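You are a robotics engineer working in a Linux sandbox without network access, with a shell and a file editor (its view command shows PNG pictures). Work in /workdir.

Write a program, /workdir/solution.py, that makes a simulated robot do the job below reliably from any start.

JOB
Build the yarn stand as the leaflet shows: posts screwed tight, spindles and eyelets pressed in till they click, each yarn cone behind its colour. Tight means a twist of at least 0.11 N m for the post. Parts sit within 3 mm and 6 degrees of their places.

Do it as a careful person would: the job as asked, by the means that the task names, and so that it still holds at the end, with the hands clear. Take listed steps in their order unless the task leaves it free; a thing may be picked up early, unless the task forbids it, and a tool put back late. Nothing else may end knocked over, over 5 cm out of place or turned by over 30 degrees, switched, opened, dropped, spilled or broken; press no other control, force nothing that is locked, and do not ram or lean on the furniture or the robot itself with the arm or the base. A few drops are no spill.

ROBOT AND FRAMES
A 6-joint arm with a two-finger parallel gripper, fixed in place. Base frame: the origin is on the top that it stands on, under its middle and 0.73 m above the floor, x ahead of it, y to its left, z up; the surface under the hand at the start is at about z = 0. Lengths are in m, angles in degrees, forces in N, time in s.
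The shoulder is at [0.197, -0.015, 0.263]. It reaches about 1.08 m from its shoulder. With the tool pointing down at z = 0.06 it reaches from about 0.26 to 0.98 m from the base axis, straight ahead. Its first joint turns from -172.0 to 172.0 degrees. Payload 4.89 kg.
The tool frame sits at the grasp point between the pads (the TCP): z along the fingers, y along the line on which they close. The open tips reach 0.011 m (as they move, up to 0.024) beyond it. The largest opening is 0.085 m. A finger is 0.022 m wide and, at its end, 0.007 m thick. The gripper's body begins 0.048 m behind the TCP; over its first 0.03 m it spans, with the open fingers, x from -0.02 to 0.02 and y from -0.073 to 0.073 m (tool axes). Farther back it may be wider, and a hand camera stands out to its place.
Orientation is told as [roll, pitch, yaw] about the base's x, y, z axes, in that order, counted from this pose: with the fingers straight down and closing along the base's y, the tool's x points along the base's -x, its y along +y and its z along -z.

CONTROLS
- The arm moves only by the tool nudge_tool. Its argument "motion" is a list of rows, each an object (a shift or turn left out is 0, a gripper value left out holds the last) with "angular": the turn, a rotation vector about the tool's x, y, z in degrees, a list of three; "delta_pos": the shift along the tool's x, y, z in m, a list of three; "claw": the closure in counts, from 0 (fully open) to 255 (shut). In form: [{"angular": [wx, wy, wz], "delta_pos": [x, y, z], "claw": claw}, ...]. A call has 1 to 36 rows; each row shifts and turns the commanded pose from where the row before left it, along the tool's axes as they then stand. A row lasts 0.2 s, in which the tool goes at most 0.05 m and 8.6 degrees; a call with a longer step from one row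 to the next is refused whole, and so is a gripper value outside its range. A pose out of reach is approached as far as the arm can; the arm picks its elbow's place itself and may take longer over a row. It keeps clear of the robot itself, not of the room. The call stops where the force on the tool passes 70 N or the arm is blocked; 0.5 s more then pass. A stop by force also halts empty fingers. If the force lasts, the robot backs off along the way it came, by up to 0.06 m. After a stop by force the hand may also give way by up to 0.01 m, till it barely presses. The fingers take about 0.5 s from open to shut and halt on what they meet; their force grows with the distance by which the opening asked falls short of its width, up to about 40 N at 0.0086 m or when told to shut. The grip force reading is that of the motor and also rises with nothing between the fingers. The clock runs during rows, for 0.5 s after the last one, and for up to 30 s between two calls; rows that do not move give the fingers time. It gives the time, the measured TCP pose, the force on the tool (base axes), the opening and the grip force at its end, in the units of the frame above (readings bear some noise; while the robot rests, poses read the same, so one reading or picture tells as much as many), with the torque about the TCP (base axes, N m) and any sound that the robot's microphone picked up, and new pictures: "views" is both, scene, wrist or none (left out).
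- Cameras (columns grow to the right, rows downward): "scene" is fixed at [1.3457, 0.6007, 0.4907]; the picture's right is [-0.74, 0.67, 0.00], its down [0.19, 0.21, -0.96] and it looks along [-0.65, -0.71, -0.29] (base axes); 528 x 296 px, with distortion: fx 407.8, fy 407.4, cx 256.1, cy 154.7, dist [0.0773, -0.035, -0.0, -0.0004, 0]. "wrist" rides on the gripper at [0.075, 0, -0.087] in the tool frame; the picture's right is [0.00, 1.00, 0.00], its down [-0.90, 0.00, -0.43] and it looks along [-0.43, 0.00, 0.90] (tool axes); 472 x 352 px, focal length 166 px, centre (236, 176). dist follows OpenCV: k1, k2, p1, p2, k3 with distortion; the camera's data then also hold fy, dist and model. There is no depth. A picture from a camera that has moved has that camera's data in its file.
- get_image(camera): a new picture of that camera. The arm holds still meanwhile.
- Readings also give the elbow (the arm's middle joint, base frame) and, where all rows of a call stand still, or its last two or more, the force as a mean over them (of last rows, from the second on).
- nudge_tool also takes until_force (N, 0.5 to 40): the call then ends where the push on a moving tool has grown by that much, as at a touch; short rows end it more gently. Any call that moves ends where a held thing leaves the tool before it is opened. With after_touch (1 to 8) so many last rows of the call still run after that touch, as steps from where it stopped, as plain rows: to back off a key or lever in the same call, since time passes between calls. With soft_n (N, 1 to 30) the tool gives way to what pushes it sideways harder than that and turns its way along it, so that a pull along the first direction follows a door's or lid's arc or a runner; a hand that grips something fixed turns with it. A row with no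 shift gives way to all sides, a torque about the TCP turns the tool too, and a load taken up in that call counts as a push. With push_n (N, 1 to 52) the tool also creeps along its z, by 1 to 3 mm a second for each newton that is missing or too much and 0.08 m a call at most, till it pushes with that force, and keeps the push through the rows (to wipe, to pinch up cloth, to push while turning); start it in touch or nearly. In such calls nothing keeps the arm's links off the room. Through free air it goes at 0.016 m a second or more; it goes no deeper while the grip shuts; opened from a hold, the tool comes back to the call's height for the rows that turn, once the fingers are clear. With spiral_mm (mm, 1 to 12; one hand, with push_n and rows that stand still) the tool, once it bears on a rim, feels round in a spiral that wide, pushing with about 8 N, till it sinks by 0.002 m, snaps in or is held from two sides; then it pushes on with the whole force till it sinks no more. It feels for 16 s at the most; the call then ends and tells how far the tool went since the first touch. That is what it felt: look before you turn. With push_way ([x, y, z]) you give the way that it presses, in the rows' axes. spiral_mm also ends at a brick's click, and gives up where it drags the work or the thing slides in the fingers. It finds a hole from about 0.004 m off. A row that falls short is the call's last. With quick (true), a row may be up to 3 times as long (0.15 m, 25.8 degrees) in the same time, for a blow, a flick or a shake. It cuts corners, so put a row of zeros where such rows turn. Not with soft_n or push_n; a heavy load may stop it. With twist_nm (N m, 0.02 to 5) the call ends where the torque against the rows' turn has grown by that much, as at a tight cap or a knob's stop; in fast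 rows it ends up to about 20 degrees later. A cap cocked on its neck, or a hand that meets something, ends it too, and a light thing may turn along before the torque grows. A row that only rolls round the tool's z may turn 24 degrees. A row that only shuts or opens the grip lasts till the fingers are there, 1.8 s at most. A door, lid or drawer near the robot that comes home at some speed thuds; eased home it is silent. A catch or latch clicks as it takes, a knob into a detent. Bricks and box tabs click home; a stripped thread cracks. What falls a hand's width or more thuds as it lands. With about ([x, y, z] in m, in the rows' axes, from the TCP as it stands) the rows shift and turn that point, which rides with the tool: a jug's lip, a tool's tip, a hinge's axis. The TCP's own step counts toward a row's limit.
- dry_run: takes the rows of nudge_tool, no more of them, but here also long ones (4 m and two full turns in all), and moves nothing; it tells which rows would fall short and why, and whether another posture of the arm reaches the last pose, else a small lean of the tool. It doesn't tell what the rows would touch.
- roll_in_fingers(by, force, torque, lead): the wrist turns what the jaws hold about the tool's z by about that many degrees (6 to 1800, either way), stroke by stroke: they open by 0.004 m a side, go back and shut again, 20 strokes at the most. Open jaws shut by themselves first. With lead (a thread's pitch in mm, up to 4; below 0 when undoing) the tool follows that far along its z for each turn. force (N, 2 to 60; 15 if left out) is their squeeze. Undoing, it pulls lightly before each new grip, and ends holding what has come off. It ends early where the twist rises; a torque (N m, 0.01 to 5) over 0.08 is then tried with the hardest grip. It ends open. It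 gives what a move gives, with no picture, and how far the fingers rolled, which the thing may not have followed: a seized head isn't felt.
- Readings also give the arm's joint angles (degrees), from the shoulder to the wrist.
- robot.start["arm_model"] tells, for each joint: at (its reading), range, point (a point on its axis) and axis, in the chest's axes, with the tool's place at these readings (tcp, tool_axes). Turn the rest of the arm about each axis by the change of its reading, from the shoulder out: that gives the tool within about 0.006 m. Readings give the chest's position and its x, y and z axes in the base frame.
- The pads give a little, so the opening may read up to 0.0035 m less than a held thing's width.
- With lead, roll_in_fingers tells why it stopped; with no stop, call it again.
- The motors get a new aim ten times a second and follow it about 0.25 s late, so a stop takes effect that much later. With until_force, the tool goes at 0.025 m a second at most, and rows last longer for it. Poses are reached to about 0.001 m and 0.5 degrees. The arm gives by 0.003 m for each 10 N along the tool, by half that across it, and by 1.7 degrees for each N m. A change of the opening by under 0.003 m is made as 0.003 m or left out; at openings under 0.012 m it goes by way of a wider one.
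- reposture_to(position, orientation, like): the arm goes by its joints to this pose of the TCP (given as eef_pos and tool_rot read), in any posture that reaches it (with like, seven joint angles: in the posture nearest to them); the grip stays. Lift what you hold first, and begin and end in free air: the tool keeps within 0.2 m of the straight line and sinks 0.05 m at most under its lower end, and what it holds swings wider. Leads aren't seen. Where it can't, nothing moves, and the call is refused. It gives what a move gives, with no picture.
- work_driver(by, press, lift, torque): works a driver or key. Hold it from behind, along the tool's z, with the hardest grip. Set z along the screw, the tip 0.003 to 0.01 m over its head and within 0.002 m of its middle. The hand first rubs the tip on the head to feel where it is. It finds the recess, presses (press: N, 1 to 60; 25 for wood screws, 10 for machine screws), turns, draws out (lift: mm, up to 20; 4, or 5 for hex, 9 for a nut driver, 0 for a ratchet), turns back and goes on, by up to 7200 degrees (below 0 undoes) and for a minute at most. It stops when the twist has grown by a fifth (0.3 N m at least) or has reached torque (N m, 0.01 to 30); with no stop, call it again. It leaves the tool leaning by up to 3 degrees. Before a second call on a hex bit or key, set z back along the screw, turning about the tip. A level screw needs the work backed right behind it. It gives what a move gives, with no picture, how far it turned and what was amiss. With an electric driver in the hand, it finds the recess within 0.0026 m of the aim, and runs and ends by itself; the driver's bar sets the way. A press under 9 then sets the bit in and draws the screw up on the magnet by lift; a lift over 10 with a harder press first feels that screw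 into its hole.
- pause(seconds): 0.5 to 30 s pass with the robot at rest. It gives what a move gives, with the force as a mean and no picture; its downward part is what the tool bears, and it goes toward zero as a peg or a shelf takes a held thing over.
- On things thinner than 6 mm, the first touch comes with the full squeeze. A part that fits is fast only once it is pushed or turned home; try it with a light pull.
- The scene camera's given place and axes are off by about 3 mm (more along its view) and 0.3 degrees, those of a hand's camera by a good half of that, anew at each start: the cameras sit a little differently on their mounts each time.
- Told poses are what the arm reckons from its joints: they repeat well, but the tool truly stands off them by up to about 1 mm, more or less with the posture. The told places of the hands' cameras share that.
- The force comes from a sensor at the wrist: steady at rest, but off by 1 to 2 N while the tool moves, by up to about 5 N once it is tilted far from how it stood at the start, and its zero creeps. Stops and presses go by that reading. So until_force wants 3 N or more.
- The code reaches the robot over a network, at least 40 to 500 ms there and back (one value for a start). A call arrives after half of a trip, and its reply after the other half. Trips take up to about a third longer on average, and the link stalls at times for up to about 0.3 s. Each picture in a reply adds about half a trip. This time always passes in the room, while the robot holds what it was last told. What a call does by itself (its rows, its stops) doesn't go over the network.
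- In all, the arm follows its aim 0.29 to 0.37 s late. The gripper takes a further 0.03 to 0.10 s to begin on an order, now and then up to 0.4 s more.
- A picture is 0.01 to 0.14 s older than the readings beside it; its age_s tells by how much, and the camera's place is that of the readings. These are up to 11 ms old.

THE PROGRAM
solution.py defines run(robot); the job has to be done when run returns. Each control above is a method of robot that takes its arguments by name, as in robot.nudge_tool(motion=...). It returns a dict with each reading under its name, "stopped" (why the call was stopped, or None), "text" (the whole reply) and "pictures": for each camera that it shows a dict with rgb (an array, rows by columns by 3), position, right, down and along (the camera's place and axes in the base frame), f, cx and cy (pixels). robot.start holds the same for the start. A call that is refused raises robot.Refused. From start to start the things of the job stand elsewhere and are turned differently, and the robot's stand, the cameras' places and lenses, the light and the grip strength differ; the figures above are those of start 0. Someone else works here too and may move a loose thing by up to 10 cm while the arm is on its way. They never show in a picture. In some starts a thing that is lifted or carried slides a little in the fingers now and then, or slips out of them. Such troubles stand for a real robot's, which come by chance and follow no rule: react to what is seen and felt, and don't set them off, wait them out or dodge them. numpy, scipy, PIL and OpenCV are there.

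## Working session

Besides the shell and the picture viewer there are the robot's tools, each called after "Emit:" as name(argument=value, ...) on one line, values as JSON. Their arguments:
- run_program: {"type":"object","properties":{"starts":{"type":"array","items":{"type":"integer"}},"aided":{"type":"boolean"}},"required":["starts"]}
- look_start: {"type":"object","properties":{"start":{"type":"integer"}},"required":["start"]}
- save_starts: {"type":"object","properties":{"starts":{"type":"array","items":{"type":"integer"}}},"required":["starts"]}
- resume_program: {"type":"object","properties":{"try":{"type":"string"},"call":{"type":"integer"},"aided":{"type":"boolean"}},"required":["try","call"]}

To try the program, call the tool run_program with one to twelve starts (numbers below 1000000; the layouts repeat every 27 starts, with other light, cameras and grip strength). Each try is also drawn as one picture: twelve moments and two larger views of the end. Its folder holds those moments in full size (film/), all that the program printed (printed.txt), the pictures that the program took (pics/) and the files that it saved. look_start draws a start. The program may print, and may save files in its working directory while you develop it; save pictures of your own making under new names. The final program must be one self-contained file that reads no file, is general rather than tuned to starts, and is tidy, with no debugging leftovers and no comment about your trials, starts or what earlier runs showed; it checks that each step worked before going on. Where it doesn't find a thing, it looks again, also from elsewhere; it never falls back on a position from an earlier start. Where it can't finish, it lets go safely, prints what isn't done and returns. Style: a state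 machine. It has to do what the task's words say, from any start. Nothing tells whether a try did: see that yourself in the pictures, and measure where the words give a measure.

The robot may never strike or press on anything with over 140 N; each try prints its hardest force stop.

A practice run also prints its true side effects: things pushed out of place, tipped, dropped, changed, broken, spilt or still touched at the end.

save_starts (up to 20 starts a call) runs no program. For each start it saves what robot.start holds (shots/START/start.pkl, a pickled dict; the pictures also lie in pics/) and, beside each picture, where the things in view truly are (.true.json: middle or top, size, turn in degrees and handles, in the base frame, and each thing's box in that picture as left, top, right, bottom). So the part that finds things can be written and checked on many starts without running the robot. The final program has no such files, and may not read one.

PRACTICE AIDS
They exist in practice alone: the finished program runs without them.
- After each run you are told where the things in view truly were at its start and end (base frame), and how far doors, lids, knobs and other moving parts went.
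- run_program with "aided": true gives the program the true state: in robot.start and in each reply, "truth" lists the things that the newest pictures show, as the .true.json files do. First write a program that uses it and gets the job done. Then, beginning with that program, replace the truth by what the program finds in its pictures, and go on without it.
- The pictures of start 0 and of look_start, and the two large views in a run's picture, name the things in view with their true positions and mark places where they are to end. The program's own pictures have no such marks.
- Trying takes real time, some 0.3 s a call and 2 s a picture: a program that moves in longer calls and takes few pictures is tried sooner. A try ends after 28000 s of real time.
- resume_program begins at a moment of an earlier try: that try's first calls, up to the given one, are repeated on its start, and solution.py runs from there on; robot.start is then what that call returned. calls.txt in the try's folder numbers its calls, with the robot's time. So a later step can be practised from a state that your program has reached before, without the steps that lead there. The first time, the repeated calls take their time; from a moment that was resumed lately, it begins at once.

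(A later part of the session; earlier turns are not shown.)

```bash
cd /workdir && for d in runs/039_*; do echo == $d; grep -n "check\|snap\|TROUBLE\|tamp" $d/log.txt | head -60; done 2>&1 | cut -c1-200 | head -150
```

```text
== runs/039_start131
57:   #14 check post q 0.81 [ 0.   -0.07  1.74 -0.19  0.44  0.  ] err [0.11 0.65 1.  ]
99:   #20 check post q 0.77 [ 0.29  0.1   2.98 -0.06  0.57  0.  ] err [-0.35 -1.12  1.95]
102:   #21 check post q 0.77 [ 0.43  0.08  0.23  0.06 -0.05 -0.  ] err [-0.01 -0.13 -0.79]
130:   ! 335.1 snap None
134:   #26 check spindle q 0.49 [ 0.11 -0.38 -0.56 -0.19 -0.01 -0.  ] err [ 0.37 -0.14 -0.75]
161:   ! 378.0 snap None
165:   #31 check spindle q 0.57 [-0.07 -0.06 -0.46 -0.07  0.07 -0.  ] err [-0.08 -0.61 -0.83]
194:   ! 424.1 snap None
198:   #36 check spindle q 0.47 [-0.04 -0.2   1.18  0.04 -0.27  0.  ] err [-0.04 -0.62  0.93]
225:   ! 468.7 snap None
229:   #41 check spindle q 0.36 [-0.14 -0.08  0.59  0.11 -0.32 -0.  ] err [ 0.3  -0.15  0.27]
259:   #46 check cone holder q 0.61 [-0.18  0.28  1.08  0.08 -0.06 -0.  ] err [-0.55  0.19  0.88]
289:   #51 check cone holder q 0.59 [-0.45 -0.18  1.2  -0.13 -0.3  -0.  ] err [-0.71  0.87  0.83]
319:   #56 check cone holder q 0.84 [ 0.08 -0.97  0.34  0.07 -0.38  0.  ] err [-0.37  0.    0.08]
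351:   #62 check cone holder q 0.78 [ 0.48 -0.37 -0.81  0.16 -0.07  0.  ] err [ 0.31  0.54 -1.12]
383:   #68 check yarn cone q 0.71 [-0.28 -0.62  1.34 -0.29 -0.76  0.  ] err [-0.46  0.12  0.99]
413:   #73 check yarn cone q 0.83 [ 1.31  0.35 -1.08 -0.14 -0.27  0.  ] err [ 0.9   0.05 -1.49]
443:   #78 check yarn cone q 0.80 [ 0.39  1.02 -0.29 -0.14 -0.36 -0.  ] err [ 1.12 -0.78 -0.76]
473:   #83 check yarn cone q 0.71 [ 0.61  0.17  2.14 -0.11 -1.2   0.  ] err [0.14 0.78 1.61]
478:   #85 check yarn cone q 0.76 [ 0.15  0.77  0.05 -0.11 -0.2  -0.  ] err [ 0.02 -0.59 -0.3 ]
483:   #87 check yarn cone q 0.87 [ 0.77  1.   -0.99  0.12 -0.19 -0.  ] err [ 0.63  0.23 -1.39]
488:   #89 check yarn cone q 0.82 [-0.57  1.   -0.55  0.13 -0.37 -0.  ] err [ 1.01 -0.69 -1.01]
493:   #91 check yarn cone q 0.80 [ 0.71  0.49 -0.32  0.08  0.05  0.  ] err [ 0.47  0.27 -0.84]
528:   #97 check guide bar q 0.63 [-0.27 -0.32  0.37 -0.09 -0.11  0.  ] err [-0.21 -0.32  0.09]
578:   ! 959.0 snap None
582:   #105 check eyelet q 0.71 [-0.39 -0.33  1.62  0.17 -0.58  0.  ] err [-200.14 -120.83  166.1 ]
619:   ! 1011.4 snap None
623:   #111 check eyelet q 0.72 [-0.33  0.06  2.   -0.03 -0.58  0.  ] err [-310.46 -121.07  166.33]
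694:   ! 1118.5 snap None
698:   #122 check eyelet q 0.74 [-0.3   0.29  2.07 -0.03 -0.43  0.  ] err [-1.07 -0.56  1.63]
728:   ! 1161.0 snap None
732:   #127 check eyelet q 0.72 [-0.42  0.2   2.01 -0.06 -0.43 -0.  ] err [-1.47  0.24  1.48]
== runs/039_start3
57:   #14 check post q 0.86 [-0.07 -0.15  0.3   0.01  0.03  0.  ] err [ 0.49 -0.78 -0.48]
101:   #20 check post q 0.83 [-0.28 -0.03  0.84 -0.01  0.03  0.  ] err [-0.02  0.01 -0.1 ]
129:   #25 check spindle q 0.80 [0.29 0.03 0.61 0.2  0.35 0.  ] err [ 0.42  0.86 -0.6 ]
132:   #26 check spindle q 0.77 [ 0.28  0.34  2.12  0.19  0.14 -0.  ] err [0.18 0.55 0.92]
135:   #27 check spindle q 0.74 [-0.08  0.14  2.11  0.25  0.16  0.  ] err [0.03 0.56 0.91]
140:   ! 319.3 snap None
144:   #28 check spindle q 0.85 [-0.2  -0.47 -0.05 -0.22  0.07  0.  ] err [-0.23  0.02 -0.25]
171:   #33 check spindle q 0.76 [-0.04  0.42  0.85  0.05  0.23  0.  ] err [ 0.22 -0.53 -0.46]
174:   #34 check spindle q 0.77 [-0.05  0.33  1.46 -0.04 -0.06 -0.  ] err [ 0.23 -0.43  0.15]
177:   #35 check spindle q 0.76 [ 0.03  0.59  2.01 -0.03 -0.17 -0.  ] err [ 0.13 -0.19  0.7 ]
182:   ! 373.1 snap None
186:   #36 check spindle q 0.75 [ 0.01  0.03 -0.44 -0.12 -0.15 -0.  ] err [ 0.5  -0.02 -0.75]
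213:   #41 check spindle q 0.71 [0.29 0.71 2.08 0.25 0.08 0.  ] err [-0.15  0.94  0.84]
216:   #42 check spindle q 0.78 [-0.18  0.69  2.13  0.16  0.02  0.  ] err [-0.1   0.78  0.9 ]
219:   #43 check spindle q 0.76 [-0.88  0.24  1.72  0.31  0.03 -0.  ] err [-0.08  0.68  0.48]
225:   ! 427.9 snap None
229:   #44 check spindle q 0.79 [ 0.1   0.04 -0.13  0.01 -0.09  0.  ] err [-0.56  0.21 -0.37]
257:   #49 check spindle q 0.78 [0.27 0.4  1.79 0.28 0.13 0.  ] err [ 0.54 -0.08  0.51]
260:   #50 check spindle q 0.82 [ 0.09  0.21  1.81  0.27 -0.13 -0.  ] err [ 0.11 -0.19  0.53]
263:   #51 check spindle q 0.75 [ 0.76  0.51  1.89  0.15  0.16 -0.  ] err [-0.04 -0.08  0.62]
270:   ! 486.3 snap None
274:   #52 check spindle q 0.81 [0.13 0.29 1.36 0.27 0.17 0.  ] err [ 0.63 -0.21  1.09]
309:   #58 check guide bar q 0.78 [-0.12  0.22  0.2   0.04  0.19  0.02] err [ 0.05 -0.3  -0.06]
338:   #63 check eyelet q 0.80 [-0.35 -0.15  1.2   0.07 -0.31  0.  ] err [-239.13 -119.31  165.75]
341:   #64 check eyelet q 0.80 [-0.34 -0.1   1.8   0.09 -0.28  0.  ] err [-239.33 -119.4   166.35]
344:   #65 check eyelet q 0.81 [-0.11 -0.07  1.84  0.03 -0.31 -0.  ] err [-239.33 -119.39  166.39]
351:   ! 579.1 snap None
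355:   #66 check eyelet q 0.79 [-0.35 -0.14  0.67  0.05 -0.25  0.  ] err [-238.79 -119.14  165.22]
385:   #71 check eyelet q 0.82 [ 0.01  0.03  2.26  0.11 -0.11  0.  ] err [-308.15 -119.24  166.88]
388:   #72 check eyelet q 0.81 [ 0.34  0.17  1.83 -0.21  0.05  0.  ] err [-307.9  -119.29  166.46]
391:   #73 check eyelet q 0.79 [ 0.44  0.    1.77 -0.06  0.13  0.  ] err [-307.92 -119.31  166.39]
398:   ! 636.3 snap None
402:   #74 check eyelet q 0.79 [-0.25 -0.02  0.75  0.04 -0.2  -0.  ] err [-308.27 -119.31  165.38]
431:   #79 check eyelet q 0.86 [-0.18 -0.2   1.47  0.04 -0.31 -0.  ] err [-378.51 -119.57  166.12]
434:   #80 check eyelet q 0.84 [-0.21 -0.2   1.56 -0.13 -0.39 -0.  ] err [-378.53 -119.6   166.21]
437:   #81 check eyelet q 0.82 [-0.18 -0.16  1.45 -0.15 -0.37 -0.  ] err [-378.47 -119.64  166.09]
445:   ! 697.2 snap None
449:   #82 check eyelet q 0.78 [-0.15 -0.    1.23  0.08 -0.16  0.  ] err [-378.36 -119.43  165.87]
478:   #87 check eyelet q 0.67 [-0.03 -0.04  1.15 -0.   -0.14  0.  ] err [ 0.28  0.33 -0.28]
481:   #88 check eyelet q 0.75 [ 0.07 -0.09  2.27  0.07  0.07 -0.  ] err [0.17 0.08 0.84]
484:   #89 check eyelet q 0.74 [-0.05 -0.07  1.72 -0.11 -0.23 -0.  ] err [ 0.21 -0.08  0.29]
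489:   ! 757.7 snap None
493:   #90 check eyelet q 0.79 [-0.06  0.06  0.93 -0.14 -0.11 -0.  ] err [-0.34  0.19  0.49]
== runs/039_start4
57:   #14 check post q 0.83 [ 0.07 -0.28  1.36 -0.09  0.16  0.  ] err [0.4  0.82 0.42]
95:   #19 check post q 0.78 [-0.75 -0.41 -0.68 -0.02 -0.11 -0.  ] err [-0.6   0.61 -1.38]
122:   #24 check spindle q 0.80 [ 0.2   0.31 -0.33  0.28  0.51  0.  ] err [ 0.48 -0.37 -1.63]
125:   #25 check spindle q 0.74 [-0.31  0.26  1.73  0.14  0.05  0.  ] err [0.25 0.35 0.43]
128:   #26 check spindle q 0.74 [-0.05 -0.03  1.23  0.19  0.26  0.  ] err [ 0.24  0.15 -0.07]
136:   ! 291.2 snap None
140:   #27 check spindle q 0.82 [ 0.18  0.03  0.63  0.02  0.29 -0.  ] err [-0.05 -0.26  0.33]
167:   #32 check spindle q 0.69 [-0.01  0.02  0.58 -0.27  0.17 -0.  ] err [ 0.08 -0.05 -0.57]
170:   #33 check spindle q 0.69 [ 0.27  0.31 -0.8  -0.23  0.5  -0.  ] err [-0.28  0.1  -1.95]
173:   #34 check spindle q 0.62 [0.54 0.04 1.7  0.27 0.14 0.  ] err [0.35 0.79 0.55]
179:   ! 341.1 snap None
183:   #35 check spindle q 0.80 [-0.44 -0.41 -1.69 -0.32  0.07  0.  ] err [ 1.24  0.12 -1.84]
211:   #40 check spindle q 0.81 [ 0.07 -0.13  1.37  0.13  0.22 -0.  ] err [-0.24  0.08  0.12]
214:   #41 check spindle q 0.83 [-0.07  0.27  1.34  0.09 -0.09 -0.  ] err [ 0.08 -0.17  0.09]
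217:   #42 check spindle q 0.83 [-0.4   0.39  1.23  0.21 -0.23 -0.  ] err [ 0.18 -0.16 -0.02]
223:   ! 393.4 snap None
227:   #43 check spindle q 0.72 [-0.07  0.12  0.69  0.37  0.39  0.  ] err [-0.15 -0.26  0.44]
255:   #48 check spindle q 0.80 [ 0.39  0.15  1.62  0.09  0.23 -0.  ] err [-0.42  0.02  0.42]
258:   #49 check spindle q 0.79 [ 0.42  0.41  0.82  0.12  0.18 -0.  ] err [-0.37  0.05 -0.38]
261:   #50 check spindle q 0.76 [ 0.49  0.69  1.17  0.15  0.09 -0.  ] err [-0.48  0.22 -0.03]
267:   ! 446.9 snap None
271:   #51 check spindle q 0.69 [-0.11 -0.24  0.07 -0.06  0.53  0.  ] err [ 0.    0.82 -0.13]
306:   #57 check guide bar q 0.81 [ 0.04  0.25  0.29 -0.    0.03 -0.17] err [-0.18  0.68  0.07]
337:   #64 check eyelet q 0.82 [-0.52  0.11  1.56  0.01 -0.44 -0.  ] err [-253.09   84.9   166.01]
340:   #65 check eyelet q 0.82 [ 0.21  0.04  1.37 -0.11 -0.21 -0.  ] err [-253.03   84.79  165.83]
343:   #66 check eyelet q 0.83 [ 0.24 -0.1   1.57  0.09 -0.15  0.  ] err [-253.09   84.93  166.03]
349:   ! 532.7 snap None
353:   #67 check eyelet q 0.78 [-0.18  0.03  1.    0.03 -0.21 -0.  ] err [-253.05   84.99  165.46]
385:   #73 check eyelet q 0.82 [ 0.12  0.39  1.88 -0.14  0.04 -0.  ] err [-303.05  136.26  166.49]
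388:   #74 check eyelet q 0.82 [ 0.36  0.3   0.61 -0.26  0.   -0.  ] err [-302.44  135.58  165.23]
391:   #75 check eyelet q 0.81 [ 0.48  0.36  1.09 -0.17  0.26 -0.  ] err [-302.62  135.9   165.71]
397:   ! 587.5 snap None
401:   #76 check eyelet q 0.80 [-0.    0.08  1.2  -0.02 -0.07  0.  ] err [-302.98  135.84  165.82]
430:   #81 check eyelet q 0.77 [-0.16  0.18  1.15 -0.15 -0.28 -0.  ] err [-351.58  184.68  165.63]
433:   #82 check eyelet q 0.77 [-0.04  0.23  1.11 -0.23 -0.36 -0.  ] err [-351.64  184.6   165.6 ]
436:   #83 check eyelet q 0.78 [-0.17  0.38  1.13 -0.25 -0.3   0.  ] err [-351.78  184.74  165.61]
442:   ! 639.9 snap None
446:   #84 check eyelet q 0.80 [-0.08 -0.39  0.44  0.36  0.05 -0.  ] err [-351.73  184.98  164.92]
476:   #89 check eyelet q 0.76 [-0.31  0.22  2.49 -0.21  0.06  0.  ] err [0.22 0.01 1.04]
479:   #90 check eyelet q 0.80 [ 0.09  0.18  1.04 -0.25 -0.09 -0.  ] err [ 0.22  0.06 -0.41]
482:   #91 check eyelet q 0.81 [-0.01  0.09  1.53 -0.24 -0.08 -0.  ] err [0.25 0.22 0.08]
486:   ! 694.0 snap None
490:   #92 check eyelet q 0.81 [-0.   -0.36  1.14  0.32  0.05  0.  ] err [-0.2   0.51  0.69]
== runs/039_start9
57:   #14 check post q 0.82 [ 0.06 -0.19  1.81 -0.13  0.23 -0.  ] err [ 0.61 -0.4   1.21]
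98:   #19 check post q 0.78 [-0.44  0.65 -0.04 -0.2  -0.2   0.  ] err [-0.07  0.09 -0.7 ]
125:   #24 check spindle q 0.63 [ 0.16 -0.26  0.82 -0.06  0.21  0.  ] err [ 0.24 -0.87 -0.19]
128:   #25 check spindle q 0.66 [-0.02 -0.23  1.44 -0.1   0.08 -0.  ] err [ 0.42 -0.86  0.43]
131:   #26 check spindle q 0.71 [0.2  0.35 0.95 0.26 0.05 0.  ] err [ 0.24 -0.85 -0.06]
136:   ! 295.7 snap None
140:   #27 check spindle q 0.79 [ 0.16 -0.5   1.04  0.11  0.24 -0.  ] err [ 0.36 -1.15  1.03]
168:   #32 check spindle q 0.51 [ 0.04  0.1   0.77  0.03  0.12 -0.  ] err [ 0.19 -0.09 -0.27]
171:   #33 check spindle q 0.57 [ 0.02  0.04  1.89 -0.05  0.01 -0.  ] err [ 0.02 -0.23  0.85]
174:   #34 check spindle q 0.58 [-0.13 -0.03  1.73  0.03 -0.13 -0.  ] err [ 0.02 -0.2   0.69]
178:   ! 344.2 snap None
182:   #35 check spindle q 0.63 [-0.07  0.03 -0.24  0.09  0.06  0.  ] err [ 0.28  0.   -0.29]
210:   #40 check spindle q 0.75 [-0.03 -0.21  2.36  0.03  0.2   0.  ] err [-0.48 -1.17  1.34]
213:   #41 check spindle q 0.75 [ 0.11 -0.18  1.07  0.07 -0.08 -0.  ] err [ 0.41 -1.1   0.05]
216:   #42 check spindle q 0.75 [-0.55  0.08  1.14 -0.04  0.09 -0.  ] err [ 0.3  -1.14  0.12]
221:   ! 394.0 snap None
225:   #43 check spindle q 0.61 [-0.11  0.22 -0.74  0.34  0.16  0.  ] err [-0.33 -0.63 -0.76]
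252:   #48 check spindle q 0.75 [-0.45 -0.31  1.98  0.07 -0.05 -0.  ] err [ 0.03 -0.38  0.95]
255:   #49 check spindle q 0.70 [-0.28  0.05  1.76  0.04  0.05 -0.  ] err [ 0.28 -0.43  0.73]
258:   #50 check spindle q 0.66 [-0.43  0.12  1.38  0.16  0.23  0.  ] err [ 0.27 -0.46  0.34]
263:   ! 445.2 snap None
267:   #51 check spindle q 0.80 [ 0.07 -0.54  1.16 -0.38  0.03 -0.  ] err [ 1.01 -0.91  1.13]
303:   #57 check guide bar q 0.75 [-0.31  0.54  0.18  0.1  -0.3   0.05] err [ 0.99 -1.14  0.15]
332:   #62 check eyelet q 0.68 [-0.23  0.06  3.07 -0.19 -0.3  -0.  ] err [-242.92 -121.36  167.74]
335:   #63 check eyelet q 0.66 [ 0.19  0.1   1.7  -0.56 -0.24 -0.  ] err [-242.13 -121.39  166.37]
338:   #64 check eyelet q 0.67 [ 0.76  0.06  1.58 -0.5  -0.    0.  ] err [-242.23 -121.47  166.25]
345:   ! 531.3 snap None
349:   #65 check eyelet q 0.59 [-0.23 -0.02  1.37 -0.13 -0.33  0.  ] err [-242.86 -121.32  166.04]
```

```bash
cd /workdir && sed -i "s/^MODES = .*/MODES = {}  # DBG/" dev/src/z_debug.py && python dev/build.py --final && grep -n "DBG\|debug\|note(\|mode(\|truth\|pickle\|open(" solution.py; python dev/lint.py | grep -E "UNDEF|long|globals"; cp solution.py dev/final_040.py; cp -r dev/src dev/src_040; wc solution.py; diff dev/final_036.py solution.py
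```

```text
unused globals ['run']
long lines []
  2658  15801 129602 solution.py
748,749c748,749
< def fit_in_hand(view, shape, grip, pinch):
<     """Fits a held part as it was held, as having slid down, and as having swung in the fingers.
---
> def fit_in_hand(views, shape, grip, pinch):
>     """Fits a held part as it was held, as having slid down, as having swung in the fingers, and as both.
751c751,752
<     Gives its pose in the tool's frame, the agreement, and whether it has moved.
---
>     The freer a fit, the better it has to agree. Gives the part's pose in the tool's frame,
>     the agreement, and whether it has moved.
753,759c754,763
<     prior, yaw = view.tool @ grip, 0.4 * (shape is BAR)
<     fits = [(0, fit([view], shape, prior, (0.0004, 0.0003, 0.0004, 0.15, 0.4, yaw), (), (3, 2, 1.5, 1.5), pinch))]
<     for doubt, spread, pitches, depths in ((0.05, 0.4, (0,), (0, -0.004, -0.008, 0.004)),
<                                            (0.10, 12, (0, 5, -5, 12, -12, 24, -24), (-0.001,))):
<         fits += [(doubt, fit([view], shape, prior, (0.0004, 0.0003, 0.005, 0.15, spread, yaw), (),
<                              (5, 3, 2, 1.5, 1.5), pinch, (0, 0, z, 0, pitch, 0)))
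<                  for z in depths for pitch in pitches if fits[0][1][1] + doubt < 0.85]
---
>     tool = views[0].tool
>     prior, yaw = tool @ grip, 0.4 * (shape is BAR)
>     fits = [(0, fit(views, shape, prior, (0.0004, 0.0003, 0.0004, 0.15, 0.4, yaw), (), (3, 2, 1.5, 1.5), pinch))]
>     slides = [(0, 0, z, 0, 0, 0) for z in (0, -0.004, -0.008, 0.004)]
>     swings = [(0, 0, 0, 0, pitch, 0) for pitch in (0, 5, -5, 12, -12, 24, -24)]
>     for doubt, depth, pitch, starts in ((0.05, 0.005, 0.4, slides), (0.1, 0.0004, 12, swings),
>                                         (0.2, 0.005, 12, swings)):
>         fits += [(doubt, fit(views, shape, prior, (0.0004, 0.0003, depth, 0.15, pitch, yaw), (),
>                              (5, 3, 2, 1.5, 1.5), pinch, start))
>                  for start in starts if fits[0][1][1] + doubt < 0.85]
761c765
<     return view.tool.inverse() @ pose, quality, doubt > 0
---
>     return tool.inverse() @ pose, quality, doubt > 0
2031c2035,2036
<     fastened: bool = False
---
>     fastened: bool = False      # its click was heard, or its twist was felt
>     tamps: int = 0              # how often it was pressed with the fingertips
2267,2268c2272,2278
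<         view, thing = self.arm.look(), self.thing
<         grip, quality, moved = fit_in_hand(view, thing.shape, self.first_grip, self.grasp.pinch)
---
>         arm, thing, view = self.arm, self.thing, self.arm.look()
>         grip, quality, moved = fit_in_hand([view], thing.shape, self.first_grip, self.grasp.pinch)
>         if moved and self.bring(arm.aim.shifted(0.035 * Z)):
>             # The background can mislead the fit. From higher up, the part looks the same against another one.
>             second = arm.look()
>             second.told = view.told
>             grip, quality, moved = fit_in_hand([view, second], thing.shape, self.first_grip, self.grasp.pinch)
2273c2283
<         thing.pose = view.tool @ self.grip
---
>         thing.pose = arm.pose @ self.grip
2548,2550c2558,2559
<         if step.shape in CLICKING and not (step.fastened or arm.clicked) and step.attempts > 1:
<             self.doubts.append(f'No click was heard from the {step}.')
<         step.fastened = step.fastened or arm.clicked or step.attempts > 1
---
>         step.fastened |= arm.clicked
>         step.tamps += 1
2570c2579
<         """Lets go, and sees whether the part sits where it belongs."""
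---
>         """Lets go, and sees whether the part sits where it belongs; from all sides if it may be loose."""
2574c2583,2585
<         views, home = [arm.look()], False
---
>         loose = step.shape in CLICKING + (POST,) and not step.fastened
>         least = 0.25 if step.shape in CLICKING and step.fastened else 0.36
>         views = [arm.look()]
2582,2583c2593,2594
<             home = quality > 0.36 and np.linalg.norm(pose.p - seat.p) < 0.0028
<             if home:
---
>             home = quality > least and np.linalg.norm(pose.p - seat.p) < 0.0028
>             if home and not loose:
2585c2596
<         if quality < 0.36:
---
>         if quality < least:
2587c2598
<             step.fastened = False
---
>             step.fastened, step.tamps = False, 0
2589c2600,2602
<         if home and (step.fastened or step.shape not in CLICKING + (POST,)):
---
>         if home and (not loose or step.tamps > 1):
>             if loose:
>                 self.doubts.append(f'No click was heard from the {step}.')
```

Emit:
run_program(starts=[132,133,134,158,148,152,145,139,140,185,144,138])

```text
start 132: the program ran to its end; ended at 1009 s after 610 calls; force stops 0; side effects: none; picture: runs/040_start132/film.png
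truly, at the start (base frame, m): cone holder middle [0.497, -0.44, 0.027], turned -144.0 degrees; yarn cone middle [0.965, -0.392, 0.051], turned 180.0 degrees; cone holder middle [0.282, -0.413, 0.027], turned 9.0 degrees; yarn cone middle [0.88, -0.292, 0.051], turned 180.0 degrees; yarn cone middle [0.88, -0.392, 0.051], turned 180.0 degrees; cone holder middle [0.228, -0.55, 0.019], turned 26.0 degrees; yarn cone middle [0.965, -0.292, 0.051], turned 180.0 degrees; guide bar middle [0.635, -0.207, 0.015], turned 180.0 degrees; post middle [0.79, -0.437, 0.095], turned 180.0 degrees; post middle [0.72, -0.437, 0.095], turned 180.0 degrees; cone spindle middle [0.395, -0.222, 0.057], turned 180.0 degrees; cone spindle middle [0.395, -0.292, 0.057], turned 180.0 degrees; cone spindle middle [0.335, -0.222, 0.057], turned 180.0 degrees; cone spindle middle [0.335, -0.292, 0.057], turned 180.0 degrees; eyelet middle [0.985, -0.21, 0.02], turned 180.0 degrees; eyelet middle [0.945, -0.21, 0.02], turned 180.0 degrees
truly, at the end (base frame, m): cone holder middle [0.745, -0.331, 0.049], turned -146.0 degrees; yarn cone middle [0.744, -0.33, 0.081], turned -160.0 degrees; cone holder middle [0.536, -0.33, 0.049], turned 39.0 degrees; yarn cone middle [0.673, -0.33, 0.081], turned -170.0 degrees; cone holder middle [0.675, -0.331, 0.049], turned -155.0 degrees; yarn cone middle [0.604, -0.331, 0.081], turned 170.0 degrees; cone holder middle [0.605, -0.331, 0.049], turned 56.0 degrees; yarn cone middle [0.536, -0.33, 0.081], turned 60.0 degrees; guide bar middle [0.64, -0.331, 0.177], turned -180.0 degrees; post middle [0.472, -0.331, 0.105], turned 176.0 degrees; post middle [0.808, -0.33, 0.105], turned -163.0 degrees; eyelet middle [0.535, -0.331, 0.185], turned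 -180.0 degrees; eyelet middle [0.605, -0.331, 0.185], turned 180.0 degrees; eyelet middle [0.675, -0.331, 0.185], turned -179.0 degrees; eyelet middle [0.745, -0.331, 0.185], turned -180.0 degrees; stand base middle [0.64, -0.318, 0.019], turned -180.0 degrees
The yarn stand is built.

start 133: the program ran to its end; ended at 919 s after 644 calls; force stops 0; side effects: none; picture: runs/040_start133/film.png
truly, at the start (base frame, m): cone holder middle [0.32, -0.366, 0.027], turned 176.0 degrees; yarn cone middle [0.965, -0.392, 0.051], turned -180.0 degrees; cone holder middle [0.209, -0.321, 0.019], turned 29.0 degrees; yarn cone middle [0.88, -0.292, 0.051], turned -180.0 degrees; cone holder middle [0.209, -0.411, 0.019], turned 76.0 degrees; yarn cone middle [0.88, -0.392, 0.051], turned -180.0 degrees; cone holder middle [0.354, -0.581, 0.019], turned -119.0 degrees; yarn cone middle [0.965, -0.292, 0.051], turned -180.0 degrees; guide bar middle [0.602, -0.23, 0.015], turned 180.0 degrees; post middle [0.79, -0.437, 0.095], turned -180.0 degrees; post middle [0.72, -0.437, 0.095], turned -180.0 degrees; cone spindle middle [0.395, -0.222, 0.057], turned -180.0 degrees; cone spindle middle [0.395, -0.292, 0.057], turned -180.0 degrees; cone spindle middle [0.335, -0.222, 0.057], turned -180.0 degrees; cone spindle middle [0.335, -0.292, 0.057], turned -180.0 degrees; eyelet middle [0.985, -0.21, 0.02], turned -180.0 degrees
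truly, at the end (base frame, m): cone holder middle [0.746, -0.33, 0.049], turned -153.0 degrees; yarn cone middle [0.745, -0.33, 0.081], turned -180.0 degrees; cone holder middle [0.676, -0.331, 0.049], turned 69.0 degrees; yarn cone middle [0.677, -0.33, 0.081], turned -170.0 degrees; cone holder middle [0.607, -0.331, 0.049], turned 123.0 degrees; yarn cone middle [0.607, -0.332, 0.081], turned 171.0 degrees; cone holder middle [0.536, -0.332, 0.049], turned 131.0 degrees; yarn cone middle [0.536, -0.332, 0.081], turned -30.0 degrees; guide bar middle [0.641, -0.331, 0.177], turned -180.0 degrees; post middle [0.473, -0.332, 0.105], turned 173.0 degrees; post middle [0.809, -0.33, 0.105], turned -167.0 degrees; eyelet middle [0.536, -0.332, 0.185], turned -169.0 degrees; eyelet middle [0.606, -0.332, 0.185], turned -180.0 degrees; eyelet middle [0.676, -0.331, 0.185], turned -180.0 degrees; eyelet middle [0.746, -0.331, 0.185], turned -180.0 degrees; stand base middle [0.641, -0.319, 0.019], turned -180.0 degrees
Beginning again on the guide bar at +0 mm from the middle of the base: the fingers met something on their way down.
The yarn stand is built.

start 134: the program ran to its end; ended at 1374 s after 913 calls; force stops 0; side effects: none; picture: runs/040_start134/film.png
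truly, at the start (base frame, m): cone holder middle [0.538, -0.379, 0.027], turned 80.0 degrees; yarn cone middle [0.98, -0.325, 0.051], turned -101.0 degrees; cone holder middle [0.192, -0.348, 0.019], turned -82.0 degrees; yarn cone middle [0.88, -0.242, 0.051], turned -180.0 degrees; cone holder middle [0.499, -0.026, 0.019], turned 174.0 degrees; yarn cone middle [0.88, -0.342, 0.051], turned -180.0 degrees; cone holder middle [0.181, -0.195, 0.019], turned -19.0 degrees; yarn cone middle [0.965, -0.242, 0.051], turned -180.0 degrees; guide bar middle [0.635, -0.157, 0.015], turned -180.0 degrees; post middle [0.79, -0.387, 0.095], turned -180.0 degrees; post middle [0.72, -0.387, 0.095], turned -180.0 degrees; cone spindle middle [0.395, -0.172, 0.057], turned -180.0 degrees; cone spindle middle [0.395, -0.242, 0.057], turned -180.0 degrees; cone spindle middle [0.335, -0.172, 0.057], turned -180.0 degrees; cone spindle middle [0.335, -0.242, 0.057], turned -180.0 degrees; eyelet middle [0.985, -0.16, 0.02], turned -180.0 degrees
truly, at the end (base frame, m): cone holder middle [0.745, -0.28, 0.049], turned 60.0 degrees; yarn cone middle [0.744, -0.28, 0.081], turned -81.0 degrees; cone holder middle [0.675, -0.28, 0.049], turned -29.0 degrees; yarn cone middle [0.674, -0.279, 0.081], turned -170.0 degrees; cone holder middle [0.536, -0.28, 0.049], turned 64.0 degrees; yarn cone middle [0.605, -0.279, 0.081], turned 60.0 degrees; cone holder middle [0.606, -0.28, 0.049], turned -2.0 degrees; yarn cone middle [0.536, -0.281, 0.081], turned 79.0 degrees; guide bar middle [0.64, -0.28, 0.177], turned 180.0 degrees; post middle [0.473, -0.279, 0.105], turned 174.0 degrees; post middle [0.809, -0.28, 0.105], turned -165.0 degrees; eyelet middle [0.535, -0.28, 0.185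], turned -157.0 degrees; eyelet middle [0.605, -0.28, 0.185], turned -180.0 degrees; eyelet middle [0.675, -0.28, 0.185], turned -180.0 degrees; eyelet middle [0.745, -0.28, 0.185], turned -180.0 degrees; stand base middle [0.641, -0.268, 0.019], turned 180.0 degrees
Beginning again on the eyelet at -105 mm from the middle of the base: the eyelet does not go in.
The yarn stand is built.

start 158: the program ran to its end; ended at 1153 s after 696 calls; force stops 0; side effects: none; picture: runs/040_start158/film.png
truly, at the start (base frame, m): cone holder middle [0.23, -0.561, 0.019], turned -29.0 degrees; yarn cone middle [0.815, -0.392, 0.051], turned -180.0 degrees; cone holder middle [0.396, -0.43, 0.027], turned -124.0 degrees; yarn cone middle [0.73, -0.292, 0.051], turned -180.0 degrees; cone holder middle [0.169, -0.421, 0.027], turned -80.0 degrees; yarn cone middle [0.73, -0.392, 0.051], turned -180.0 degrees; cone holder middle [0.213, -0.643, 0.019], turned -171.0 degrees; yarn cone middle [0.815, -0.292, 0.051], turned -180.0 degrees; guide bar middle [0.485, -0.207, 0.015], turned -180.0 degrees; post middle [0.64, -0.437, 0.095], turned -180.0 degrees; post middle [0.57, -0.437, 0.095], turned -180.0 degrees; cone spindle middle [0.245, -0.222, 0.057], turned -180.0 degrees; cone spindle middle [0.245, -0.292, 0.057], turned -180.0 degrees; cone spindle middle [0.185, -0.222, 0.057], turned -180.0 degrees; cone spindle middle [0.185, -0.292, 0.057], turned -180.0 degrees; eyelet middle [0.835, -0.21, 0.02], turned -180.0 degrees
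truly, at the end (base frame, m): cone holder middle [0.526, -0.33, 0.049], turned -3.0 degrees; yarn cone middle [0.597, -0.33, 0.081], turned -180.0 degrees; cone holder middle [0.597, -0.33, 0.049], turned -145.0 degrees; yarn cone middle [0.525, -0.33, 0.081], turned -165.0 degrees; cone holder middle [0.387, -0.331, 0.049], turned -39.0 degrees; yarn cone middle [0.459, -0.33, 0.081], turned 28.0 degrees; cone holder middle [0.457, -0.33, 0.049], turned 166.0 degrees; yarn cone middle [0.386, -0.33, 0.081], turned 120.0 degrees; guide bar middle [0.492, -0.331, 0.177], turned -180.0 degrees; post middle [0.324, -0.332, 0.105], turned 168.0 degrees; post middle [0.66, -0.33, 0.105], turned -155.0 degrees; eyelet middle [0.387, -0.332, 0.185], turned 156.0 degrees; eyelet middle [0.457, -0.331, 0.185], turned 180.0 degrees; eyelet middle [0.527, -0.331, 0.185], turned 180.0 degrees; eyelet middle [0.597, -0.331, 0.185], turned 156.0 degrees; stand base middle [0.492, -0.319, 0.019], turned -180.0 degrees
Beginning again on the cone holder at -35 mm from the middle of the base: the cone holder slipped out of the fingers.
The yarn stand is built.

start 148: the program ran to its end; ended at 1015 s after 618 calls; force stops 0; side effects: none; picture: runs/040_start148/film.png
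truly, at the start (base frame, m): cone holder middle [0.244, -0.559, 0.019], turned 150.0 degrees; yarn cone middle [0.865, -0.392, 0.051], turned -180.0 degrees; cone holder middle [0.309, -0.434, 0.027], turned 172.0 degrees; yarn cone middle [0.78, -0.292, 0.051], turned -180.0 degrees; cone holder middle [0.384, -0.424, 0.027], turned -130.0 degrees; yarn cone middle [0.78, -0.392, 0.051], turned -180.0 degrees; cone holder middle [0.128, -0.261, 0.019], turned -54.0 degrees; yarn cone middle [0.865, -0.292, 0.051], turned -180.0 degrees; guide bar middle [0.535, -0.207, 0.015], turned -180.0 degrees; post middle [0.69, -0.437, 0.095], turned -180.0 degrees; post middle [0.62, -0.437, 0.095], turned -180.0 degrees; cone spindle middle [0.295, -0.222, 0.057], turned -180.0 degrees; cone spindle middle [0.295, -0.292, 0.057], turned -180.0 degrees; cone spindle middle [0.235, -0.222, 0.057], turned -180.0 degrees; cone spindle middle [0.235, -0.292, 0.057], turned -180.0 degrees; eyelet middle [0.885, -0.21, 0.02], turned -180.0 degrees
truly, at the end (base frame, m): cone holder middle [0.576, -0.33, 0.049], turned -168.0 degrees; yarn cone middle [0.645, -0.329, 0.081], turned 170.0 degrees; cone holder middle [0.437, -0.33, 0.049], turned -164.0 degrees; yarn cone middle [0.576, -0.329, 0.081], turned -170.0 degrees; cone holder middle [0.646, -0.33, 0.049], turned -130.0 degrees; yarn cone middle [0.506, -0.33, 0.081], turned 170.0 degrees; cone holder middle [0.507, -0.33, 0.049], turned 2.0 degrees; yarn cone middle [0.436, -0.329, 0.081], turned 120.0 degrees; guide bar middle [0.542, -0.33, 0.177], turned -180.0 degrees; post middle [0.373, -0.33, 0.105], turned 166.0 degrees; post middle [0.71, -0.33, 0.105], turned -166.0 degrees; eyelet middle [0.437,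 -0.33, 0.185], turned 155.0 degrees; eyelet middle [0.507, -0.33, 0.185], turned -180.0 degrees; eyelet middle [0.577, -0.33, 0.185], turned -180.0 degrees; eyelet middle [0.647, -0.33, 0.185], turned -180.0 degrees; stand base middle [0.541, -0.318, 0.019], turned -180.0 degrees
The yarn stand is built.

start 152: the program ran to its end; ended at 1280 s after 785 calls; force stops 0; side effects: none; picture: runs/040_start152/film.png
truly, at the start (base frame, m): cone holder middle [0.665, 0.03, 0.027], turned 125.0 degrees; yarn cone middle [0.853, 0.299, 0.051], turned -135.0 degrees; cone holder middle [0.274, -0.129, 0.023], turned 106.0 degrees; yarn cone middle [0.723, 0.31, 0.051], turned -135.0 degrees; cone holder middle [0.578, -0.293, 0.019], turned 42.0 degrees; yarn cone middle [0.793, 0.239, 0.051], turned -135.0 degrees; cone holder middle [0.357, -0.321, 0.019], turned 80.0 degrees; yarn cone middle [0.783, 0.37, 0.051], turned -135.0 degrees; guide bar middle [0.289, 0.171, 0.007], turned -153.0 degrees; post middle [0.762, 0.144, 0.095], turned -135.0 degrees; post middle [0.712, 0.094, 0.095], turned -135.0 degrees; cone spindle middle [0.33, 0.016, 0.057], turned -135.0 degrees; cone spindle middle [0.38, -0.033, 0.057], turned -135.0 degrees; cone spindle middle [0.288, -0.026, 0.057], turned -135.0 degrees; cone spindle middle [0.337, -0.076, 0.057], turned -135.0 degrees; eyelet middle [0.739, 0.442, 0.02], turned -135.0 degrees
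truly, at the end (base frame, m): cone holder middle [0.652, 0.188, 0.049], turned 141.0 degrees; yarn cone middle [0.652, 0.188, 0.081], turned 141.0 degrees; cone holder middle [0.505, 0.041, 0.049], turned 169.0 degrees; yarn cone middle [0.602, 0.138, 0.081], turned -119.0 degrees; cone holder middle [0.603, 0.139, 0.049], turned 79.0 degrees; yarn cone middle [0.555, 0.089, 0.081], turned -155.0 degrees; cone holder middle [0.554, 0.09, 0.049], turned 134.0 degrees; yarn cone middle [0.505, 0.041, 0.081], turned 60.0 degrees; guide bar middle [0.578, 0.114, 0.177], turned -135.0 degrees; post middle [0.46, -0.005, 0.105], turned -169.0 degrees; post middle [0.697, 0.233, 0.105], turned -116.0 degrees; eyelet middle [0.504, 0.04, 0.185], turned -159.0 degrees; eyelet middle [0.553, 0.09, 0.185], turned 180.0 degrees; eyelet middle [0.603, 0.139, 0.185], turned -140.0 degrees; eyelet middle [0.652, 0.189, 0.185], turned -140.0 degrees; stand base middle [0.57, 0.123, 0.019], turned -135.0 degrees
Beginning again on the white yarn cone at +105 mm from the middle of the base: the yarn cone slipped out of the fingers.
Beginning again on the guide bar at +0 mm from the middle of the base: the guide bar slipped out of the fingers.
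Beginning again on the eyelet at -35 mm from the middle of the base: the eyelet slipped out of the fingers.
The yarn stand is built.

start 145: the program ran to its end; ended at 987 s after 747 calls; force stops 0; side effects: none; picture: runs/040_start145/film.png
truly, at the start (base frame, m): cone holder middle [0.325, -0.098, 0.019], turned -117.0 degrees; yarn cone middle [0.865, -0.392, 0.051], turned -180.0 degrees; cone holder middle [0.119, -0.333, 0.019], turned 2.0 degrees; yarn cone middle [0.78, -0.292, 0.051], turned -180.0 degrees; cone holder middle [0.199, -0.347, 0.027], turned -141.0 degrees; yarn cone middle [0.78, -0.392, 0.051], turned -180.0 degrees; cone holder middle [0.292, -0.48, 0.027], turned -87.0 degrees; yarn cone middle [0.865, -0.292, 0.051], turned -180.0 degrees; guide bar middle [0.535, -0.207, 0.015], turned -180.0 degrees; post middle [0.69, -0.437, 0.095], turned -180.0 degrees; post middle [0.62, -0.437, 0.095], turned -180.0 degrees; cone spindle middle [0.295, -0.222, 0.057], turned -180.0 degrees; cone spindle middle [0.295, -0.292, 0.057], turned -180.0 degrees; cone spindle middle [0.235, -0.222, 0.057], turned -180.0 degrees; cone spindle middle [0.235, -0.292, 0.057], turned -180.0 degrees; eyelet middle [0.885, -0.21, 0.02], turned -180.0 degrees
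truly, at the end (base frame, m): yarn cone middle [0.648, -0.33, 0.081], turned 10.0 degrees; yarn cone middle [0.579, -0.33, 0.081], turned 150.0 degrees; yarn cone middle [0.508, -0.331, 0.081], turned 170.0 degrees; cone holder middle [0.647, -0.33, 0.049], turned -97.0 degrees; yarn cone middle [0.438, -0.333, 0.081], turned 130.0 degrees; guide bar middle [0.542, -0.331, 0.177], turned -180.0 degrees; post middle [0.374, -0.332, 0.105], turned 162.0 degrees; post middle [0.71, -0.33, 0.105], turned -162.0 degrees; eyelet middle [0.437, -0.332, 0.185], turned 159.0 degrees; eyelet middle [0.507, -0.331, 0.185], turned -179.0 degrees; eyelet middle [0.577, -0.331, 0.185], turned -180.0 degrees; eyelet middle [0.647, -0.33, 0.185], turned -180.0 degrees; stand base middle [0.542, -0.319, 0.019], turned -180.0 degrees; parts board middle [0.541, -0.322, 0.011], turned -180.0 degrees; stand leaflet middle [0.54, -0.589, 0.133], turned 180.0 degrees
The yarn stand is built.

start 139: the program ran to its end; ended at 975 s after 630 calls; force stops 0; side effects: none; picture: runs/040_start139/film.png
truly, at the start (base frame, m): cone holder middle [0.492, -0.135, 0.024], turned -81.0 degrees; yarn cone middle [0.723, -0.712, 0.051], turned 135.0 degrees; cone holder middle [0.145, -0.45, 0.019], turned -161.0 degrees; yarn cone middle [0.734, -0.581, 0.051], turned 135.0 degrees; cone holder middle [0.346, -0.395, 0.027], turned -63.0 degrees; yarn cone middle [0.663, -0.652, 0.051], turned 135.0 degrees; cone holder middle [0.303, -0.162, 0.027], turned -11.0 degrees; yarn cone middle [0.794, -0.641, 0.051], turned 135.0 degrees; guide bar middle [0.633, -0.342, 0.015], turned 133.0 degrees; post middle [0.568, -0.62, 0.095], turned 135.0 degrees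; post middle [0.518, -0.571, 0.095], turned 135.0 degrees; cone spindle middle [0.441, -0.189, 0.057], turned 135.0 degrees; cone spindle middle [0.391, -0.238, 0.057], turned 135.0 degrees; cone spindle middle [0.398, -0.146, 0.057], turned 135.0 degrees; cone spindle middle [0.349, -0.196, 0.057], turned 135.0 degrees; eyelet middle [0.866, -0.598, 0.02], turned 135.0 degrees
truly, at the end (base frame, m): cone holder middle [0.465, -0.365, 0.049], turned -117.0 degrees; yarn cone middle [0.614, -0.513, 0.081], turned 130.0 degrees; cone holder middle [0.514, -0.415, 0.049], turned 85.0 degrees; yarn cone middle [0.565, -0.463, 0.081], turned 100.0 degrees; cone holder middle [0.613, -0.514, 0.049], turned -62.0 degrees; yarn cone middle [0.515, -0.416, 0.081], turned 140.0 degrees; cone holder middle [0.564, -0.464, 0.049], turned -5.0 degrees; yarn cone middle [0.466, -0.366, 0.081], turned -90.0 degrees; guide bar middle [0.539, -0.439, 0.177], turned 135.0 degrees; post middle [0.42, -0.321, 0.105], turned 144.0 degrees; post middle [0.658, -0.558, 0.105], turned 147.0 degrees; eyelet middle [0.464, -0.365, 0.185], turned -168.0 degrees; eyelet middle [0.514, -0.415, 0.185], turned -159.0 degrees; eyelet middle [0.563, -0.464, 0.185], turned 130.0 degrees; eyelet middle [0.613, -0.514, 0.185], turned 130.0 degrees; stand base middle [0.547, -0.431, 0.019], turned 135.0 degrees
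The yarn stand is built.

start 140: the program ran to its end; ended at 1047 s after 701 calls; force stops 0; side effects: none; picture: runs/040_start140/film.png
truly, at the start (base frame, m): cone holder middle [0.29, -0.268, 0.027], turned 78.0 degrees; yarn cone middle [0.965, -0.392, 0.051], turned -180.0 degrees; cone holder middle [0.215, -0.525, 0.019], turned -48.0 degrees; yarn cone middle [0.88, -0.292, 0.051], turned -180.0 degrees; cone holder middle [0.297, -0.543, 0.019], turned 51.0 degrees; yarn cone middle [0.88, -0.392, 0.051], turned -180.0 degrees; cone holder middle [0.314, -0.403, 0.027], turned 111.0 degrees; yarn cone middle [0.965, -0.292, 0.051], turned -180.0 degrees; guide bar middle [0.8, -0.133, 0.012], turned -171.0 degrees; post middle [0.79, -0.437, 0.095], turned -180.0 degrees; post middle [0.72, -0.437, 0.095], turned -180.0 degrees; cone spindle middle [0.395, -0.222, 0.057], turned -180.0 degrees; cone spindle middle [0.395, -0.292, 0.057], turned -180.0 degrees; cone spindle middle [0.335, -0.222, 0.057], turned -180.0 degrees; cone spindle middle [0.335, -0.292, 0.057], turned -180.0 degrees; eyelet middle [0.985, -0.21, 0.02], turned -180.0 degrees
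truly, at the end (base frame, m): cone holder middle [0.535, -0.329, 0.049], turned 107.0 degrees; yarn cone middle [0.745, -0.328, 0.081], turned -151.0 degrees; cone holder middle [0.604, -0.329, 0.049], turned -16.0 degrees; yarn cone middle [0.673, -0.329, 0.081], turned -170.0 degrees; cone holder middle [0.674, -0.329, 0.049], turned 103.0 degrees; yarn cone middle [0.603, -0.329, 0.081], turned 175.0 degrees; cone holder middle [0.745, -0.329, 0.049], turned 141.0 degrees; yarn cone middle [0.536, -0.329, 0.081], turned 60.0 degrees; guide bar middle [0.639, -0.329, 0.177], turned -180.0 degrees; post middle [0.472, -0.33, 0.105], turned 172.0 degrees; post middle [0.808, -0.329, 0.105], turned -168.0 degrees; eyelet middle [0.534, -0.329, 0.185], turned -180.0 degrees; eyelet middle [0.604, -0.329, 0.185], turned -180.0 degrees; eyelet middle [0.674, -0.329, 0.185], turned 180.0 degrees; eyelet middle [0.744, -0.329, 0.185], turned 180.0 degrees; stand base middle [0.64, -0.317, 0.019], turned -180.0 degrees
Beginning again on the cone holder at -105 mm from the middle of the base: the cone holder slipped out of the fingers.
The yarn stand is built.

start 185: the program ran to its end; ended at 998 s after 667 calls; force stops 0; side effects: none; picture: runs/040_start185/film.png
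truly, at the start (base frame, m): yarn cone middle [0.815, -0.392, 0.051], turned -180.0 degrees; cone holder middle [0.396, -0.43, 0.027], turned -124.0 degrees; yarn cone middle [0.73, -0.292, 0.051], turned -180.0 degrees; cone holder middle [0.169, -0.421, 0.027], turned -80.0 degrees; yarn cone middle [0.73, -0.392, 0.051], turned -180.0 degrees; yarn cone middle [0.815, -0.292, 0.051], turned -180.0 degrees; guide bar middle [0.485, -0.207, 0.015], turned -180.0 degrees; post middle [0.64, -0.437, 0.095], turned -180.0 degrees; post middle [0.57, -0.437, 0.095], turned -180.0 degrees; cone spindle middle [0.245, -0.222, 0.057], turned -180.0 degrees; cone spindle middle [0.245, -0.292, 0.057], turned -180.0 degrees; cone spindle middle [0.185, -0.222, 0.057], turned -180.0 degrees; cone spindle middle [0.185, -0.292, 0.057], turned -180.0 degrees; eyelet middle [0.835, -0.21, 0.02], turned -180.0 degrees; eyelet middle [0.795, -0.21, 0.02], turned 180.0 degrees; eyelet middle [0.755, -0.21, 0.02], turned 180.0 degrees
truly, at the end (base frame, m): cone holder middle [0.527, -0.33, 0.049], turned -4.0 degrees; yarn cone middle [0.597, -0.332, 0.081], turned 112.0 degrees; cone holder middle [0.597, -0.33, 0.049], turned 21.0 degrees; yarn cone middle [0.528, -0.331, 0.081], turned 170.0 degrees; cone holder middle [0.387, -0.33, 0.049], turned -40.0 degrees; yarn cone middle [0.458, -0.33, 0.081], turned 170.0 degrees; cone holder middle [0.457, -0.33, 0.049], turned 159.0 degrees; yarn cone middle [0.386, -0.331, 0.081], turned 130.0 degrees; guide bar middle [0.492, -0.33, 0.177], turned -180.0 degrees; post middle [0.324, -0.33, 0.105], turned 161.0 degrees; post middle [0.66, -0.33, 0.105], turned -166.0 degrees; eyelet middle [0.387, -0.33, 0.185], turned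 155.0 degrees; eyelet middle [0.457, -0.33, 0.185], turned 180.0 degrees; eyelet middle [0.527, -0.33, 0.185], turned 180.0 degrees; eyelet middle [0.597, -0.33, 0.185], turned -180.0 degrees; stand base middle [0.492, -0.318, 0.019], turned -180.0 degrees
The yarn stand is built.

start 144: the program ran to its end; ended at 956 s after 669 calls; force stops 0; side effects: none; picture: runs/040_start144/film.png
truly, at the start (base frame, m): cone holder middle [0.286, -0.381, 0.027], turned -164.0 degrees; yarn cone middle [0.865, -0.342, 0.051], turned 180.0 degrees; cone holder middle [0.102, -0.246, 0.019], turned 67.0 degrees; yarn cone middle [0.78, -0.242, 0.051], turned 180.0 degrees; cone holder middle [0.564, -0.406, 0.027], turned 6.0 degrees; yarn cone middle [0.78, -0.342, 0.051], turned 180.0 degrees; cone holder middle [0.24, -0.491, 0.019], turned -97.0 degrees; yarn cone middle [0.865, -0.242, 0.051], turned 180.0 degrees; guide bar middle [0.513, -0.143, 0.015], turned -12.0 degrees; post middle [0.69, -0.387, 0.095], turned 180.0 degrees; post middle [0.62, -0.387, 0.095], turned 180.0 degrees; cone spindle middle [0.295, -0.172, 0.057], turned 180.0 degrees; cone spindle middle [0.295, -0.242, 0.057], turned 180.0 degrees; cone spindle middle [0.235, -0.172, 0.057], turned 180.0 degrees; cone spindle middle [0.235, -0.242, 0.057], turned 180.0 degrees; eyelet middle [0.885, -0.16, 0.02], turned 180.0 degrees
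truly, at the end (base frame, m): cone holder middle [0.436, -0.28, 0.049], turned 136.0 degrees; yarn cone middle [0.645, -0.279, 0.081], turned -170.0 degrees; cone holder middle [0.506, -0.279, 0.049], turned 135.0 degrees; yarn cone middle [0.576, -0.279, 0.081], turned 150.0 degrees; cone holder middle [0.645, -0.279, 0.049], turned 57.0 degrees; yarn cone middle [0.507, -0.28, 0.081], turned 170.0 degrees; cone holder middle [0.575, -0.279, 0.049], turned -77.0 degrees; yarn cone middle [0.435, -0.279, 0.081], turned -150.0 degrees; guide bar middle [0.541, -0.28, 0.177], turned 0.0 degrees; post middle [0.372, -0.279, 0.105], turned 165.0 degrees; post middle [0.708, -0.279, 0.105], turned -163.0 degrees; eyelet middle [0.436, -0.28, 0.185], turned 154.0 degrees; eyelet middle [0.506, -0.28, 0.185], turned 180.0 degrees; eyelet middle [0.576, -0.28, 0.185], turned 180.0 degrees; eyelet middle [0.646, -0.28, 0.185], turned 179.0 degrees; stand base middle [0.54, -0.267, 0.019], turned 180.0 degrees
The yarn stand is built.

start 138: the program ran to its end; ended at 1055 s after 747 calls; force stops 0; side effects: none; picture: runs/040_start138/film.png
truly, at the start (base frame, m): cone holder middle [0.238, -0.416, 0.019], turned -124.0 degrees; yarn cone middle [0.965, -0.392, 0.051], turned -180.0 degrees; cone holder middle [0.482, -0.137, 0.019], turned 2.0 degrees; yarn cone middle [0.88, -0.292, 0.051], turned -180.0 degrees; cone holder middle [0.377, -0.55, 0.019], turned 106.0 degrees; yarn cone middle [0.88, -0.392, 0.051], turned -180.0 degrees; cone holder middle [0.385, -0.467, 0.027], turned -177.0 degrees; yarn cone middle [0.965, -0.292, 0.051], turned -180.0 degrees; guide bar middle [0.635, -0.207, 0.015], turned -180.0 degrees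; post middle [0.79, -0.437, 0.095], turned -180.0 degrees; post middle [0.72, -0.437, 0.095], turned -180.0 degrees; cone spindle middle [0.395, -0.222, 0.057], turned -180.0 degrees; cone spindle middle [0.395, -0.292, 0.057], turned -180.0 degrees; cone spindle middle [0.335, -0.222, 0.057], turned -180.0 degrees; cone spindle middle [0.335, -0.292, 0.057], turned -180.0 degrees; eyelet middle [0.985, -0.21, 0.02], turned -180.0 degrees
truly, at the end (base frame, m): cone holder middle [0.606, -0.329, 0.049], turned -75.0 degrees; yarn cone middle [0.746, -0.328, 0.081], turned 170.0 degrees; cone holder middle [0.746, -0.329, 0.049], turned -27.0 degrees; yarn cone middle [0.675, -0.329, 0.081], turned -170.0 degrees; cone holder middle [0.676, -0.329, 0.049], turned 146.0 degrees; yarn cone middle [0.606, -0.329, 0.081], turned 171.0 degrees; cone holder middle [0.537, -0.33, 0.049], turned 82.0 degrees; yarn cone middle [0.537, -0.329, 0.081], turned 60.0 degrees; guide bar middle [0.642, -0.329, 0.177], turned -180.0 degrees; post middle [0.473, -0.331, 0.105], turned 178.0 degrees; post middle [0.809, -0.329, 0.105], turned -161.0 degrees; eyelet middle [0.537, -0.33, 0.185], turned -179.0 degrees; eyelet middle [0.607, -0.33, 0.185], turned -180.0 degrees; eyelet middle [0.677, -0.329, 0.185], turned -180.0 degrees; eyelet middle [0.747, -0.329, 0.185], turned -180.0 degrees; stand base middle [0.641, -0.318, 0.019], turned -180.0 degrees
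The yarn stand is built.
```

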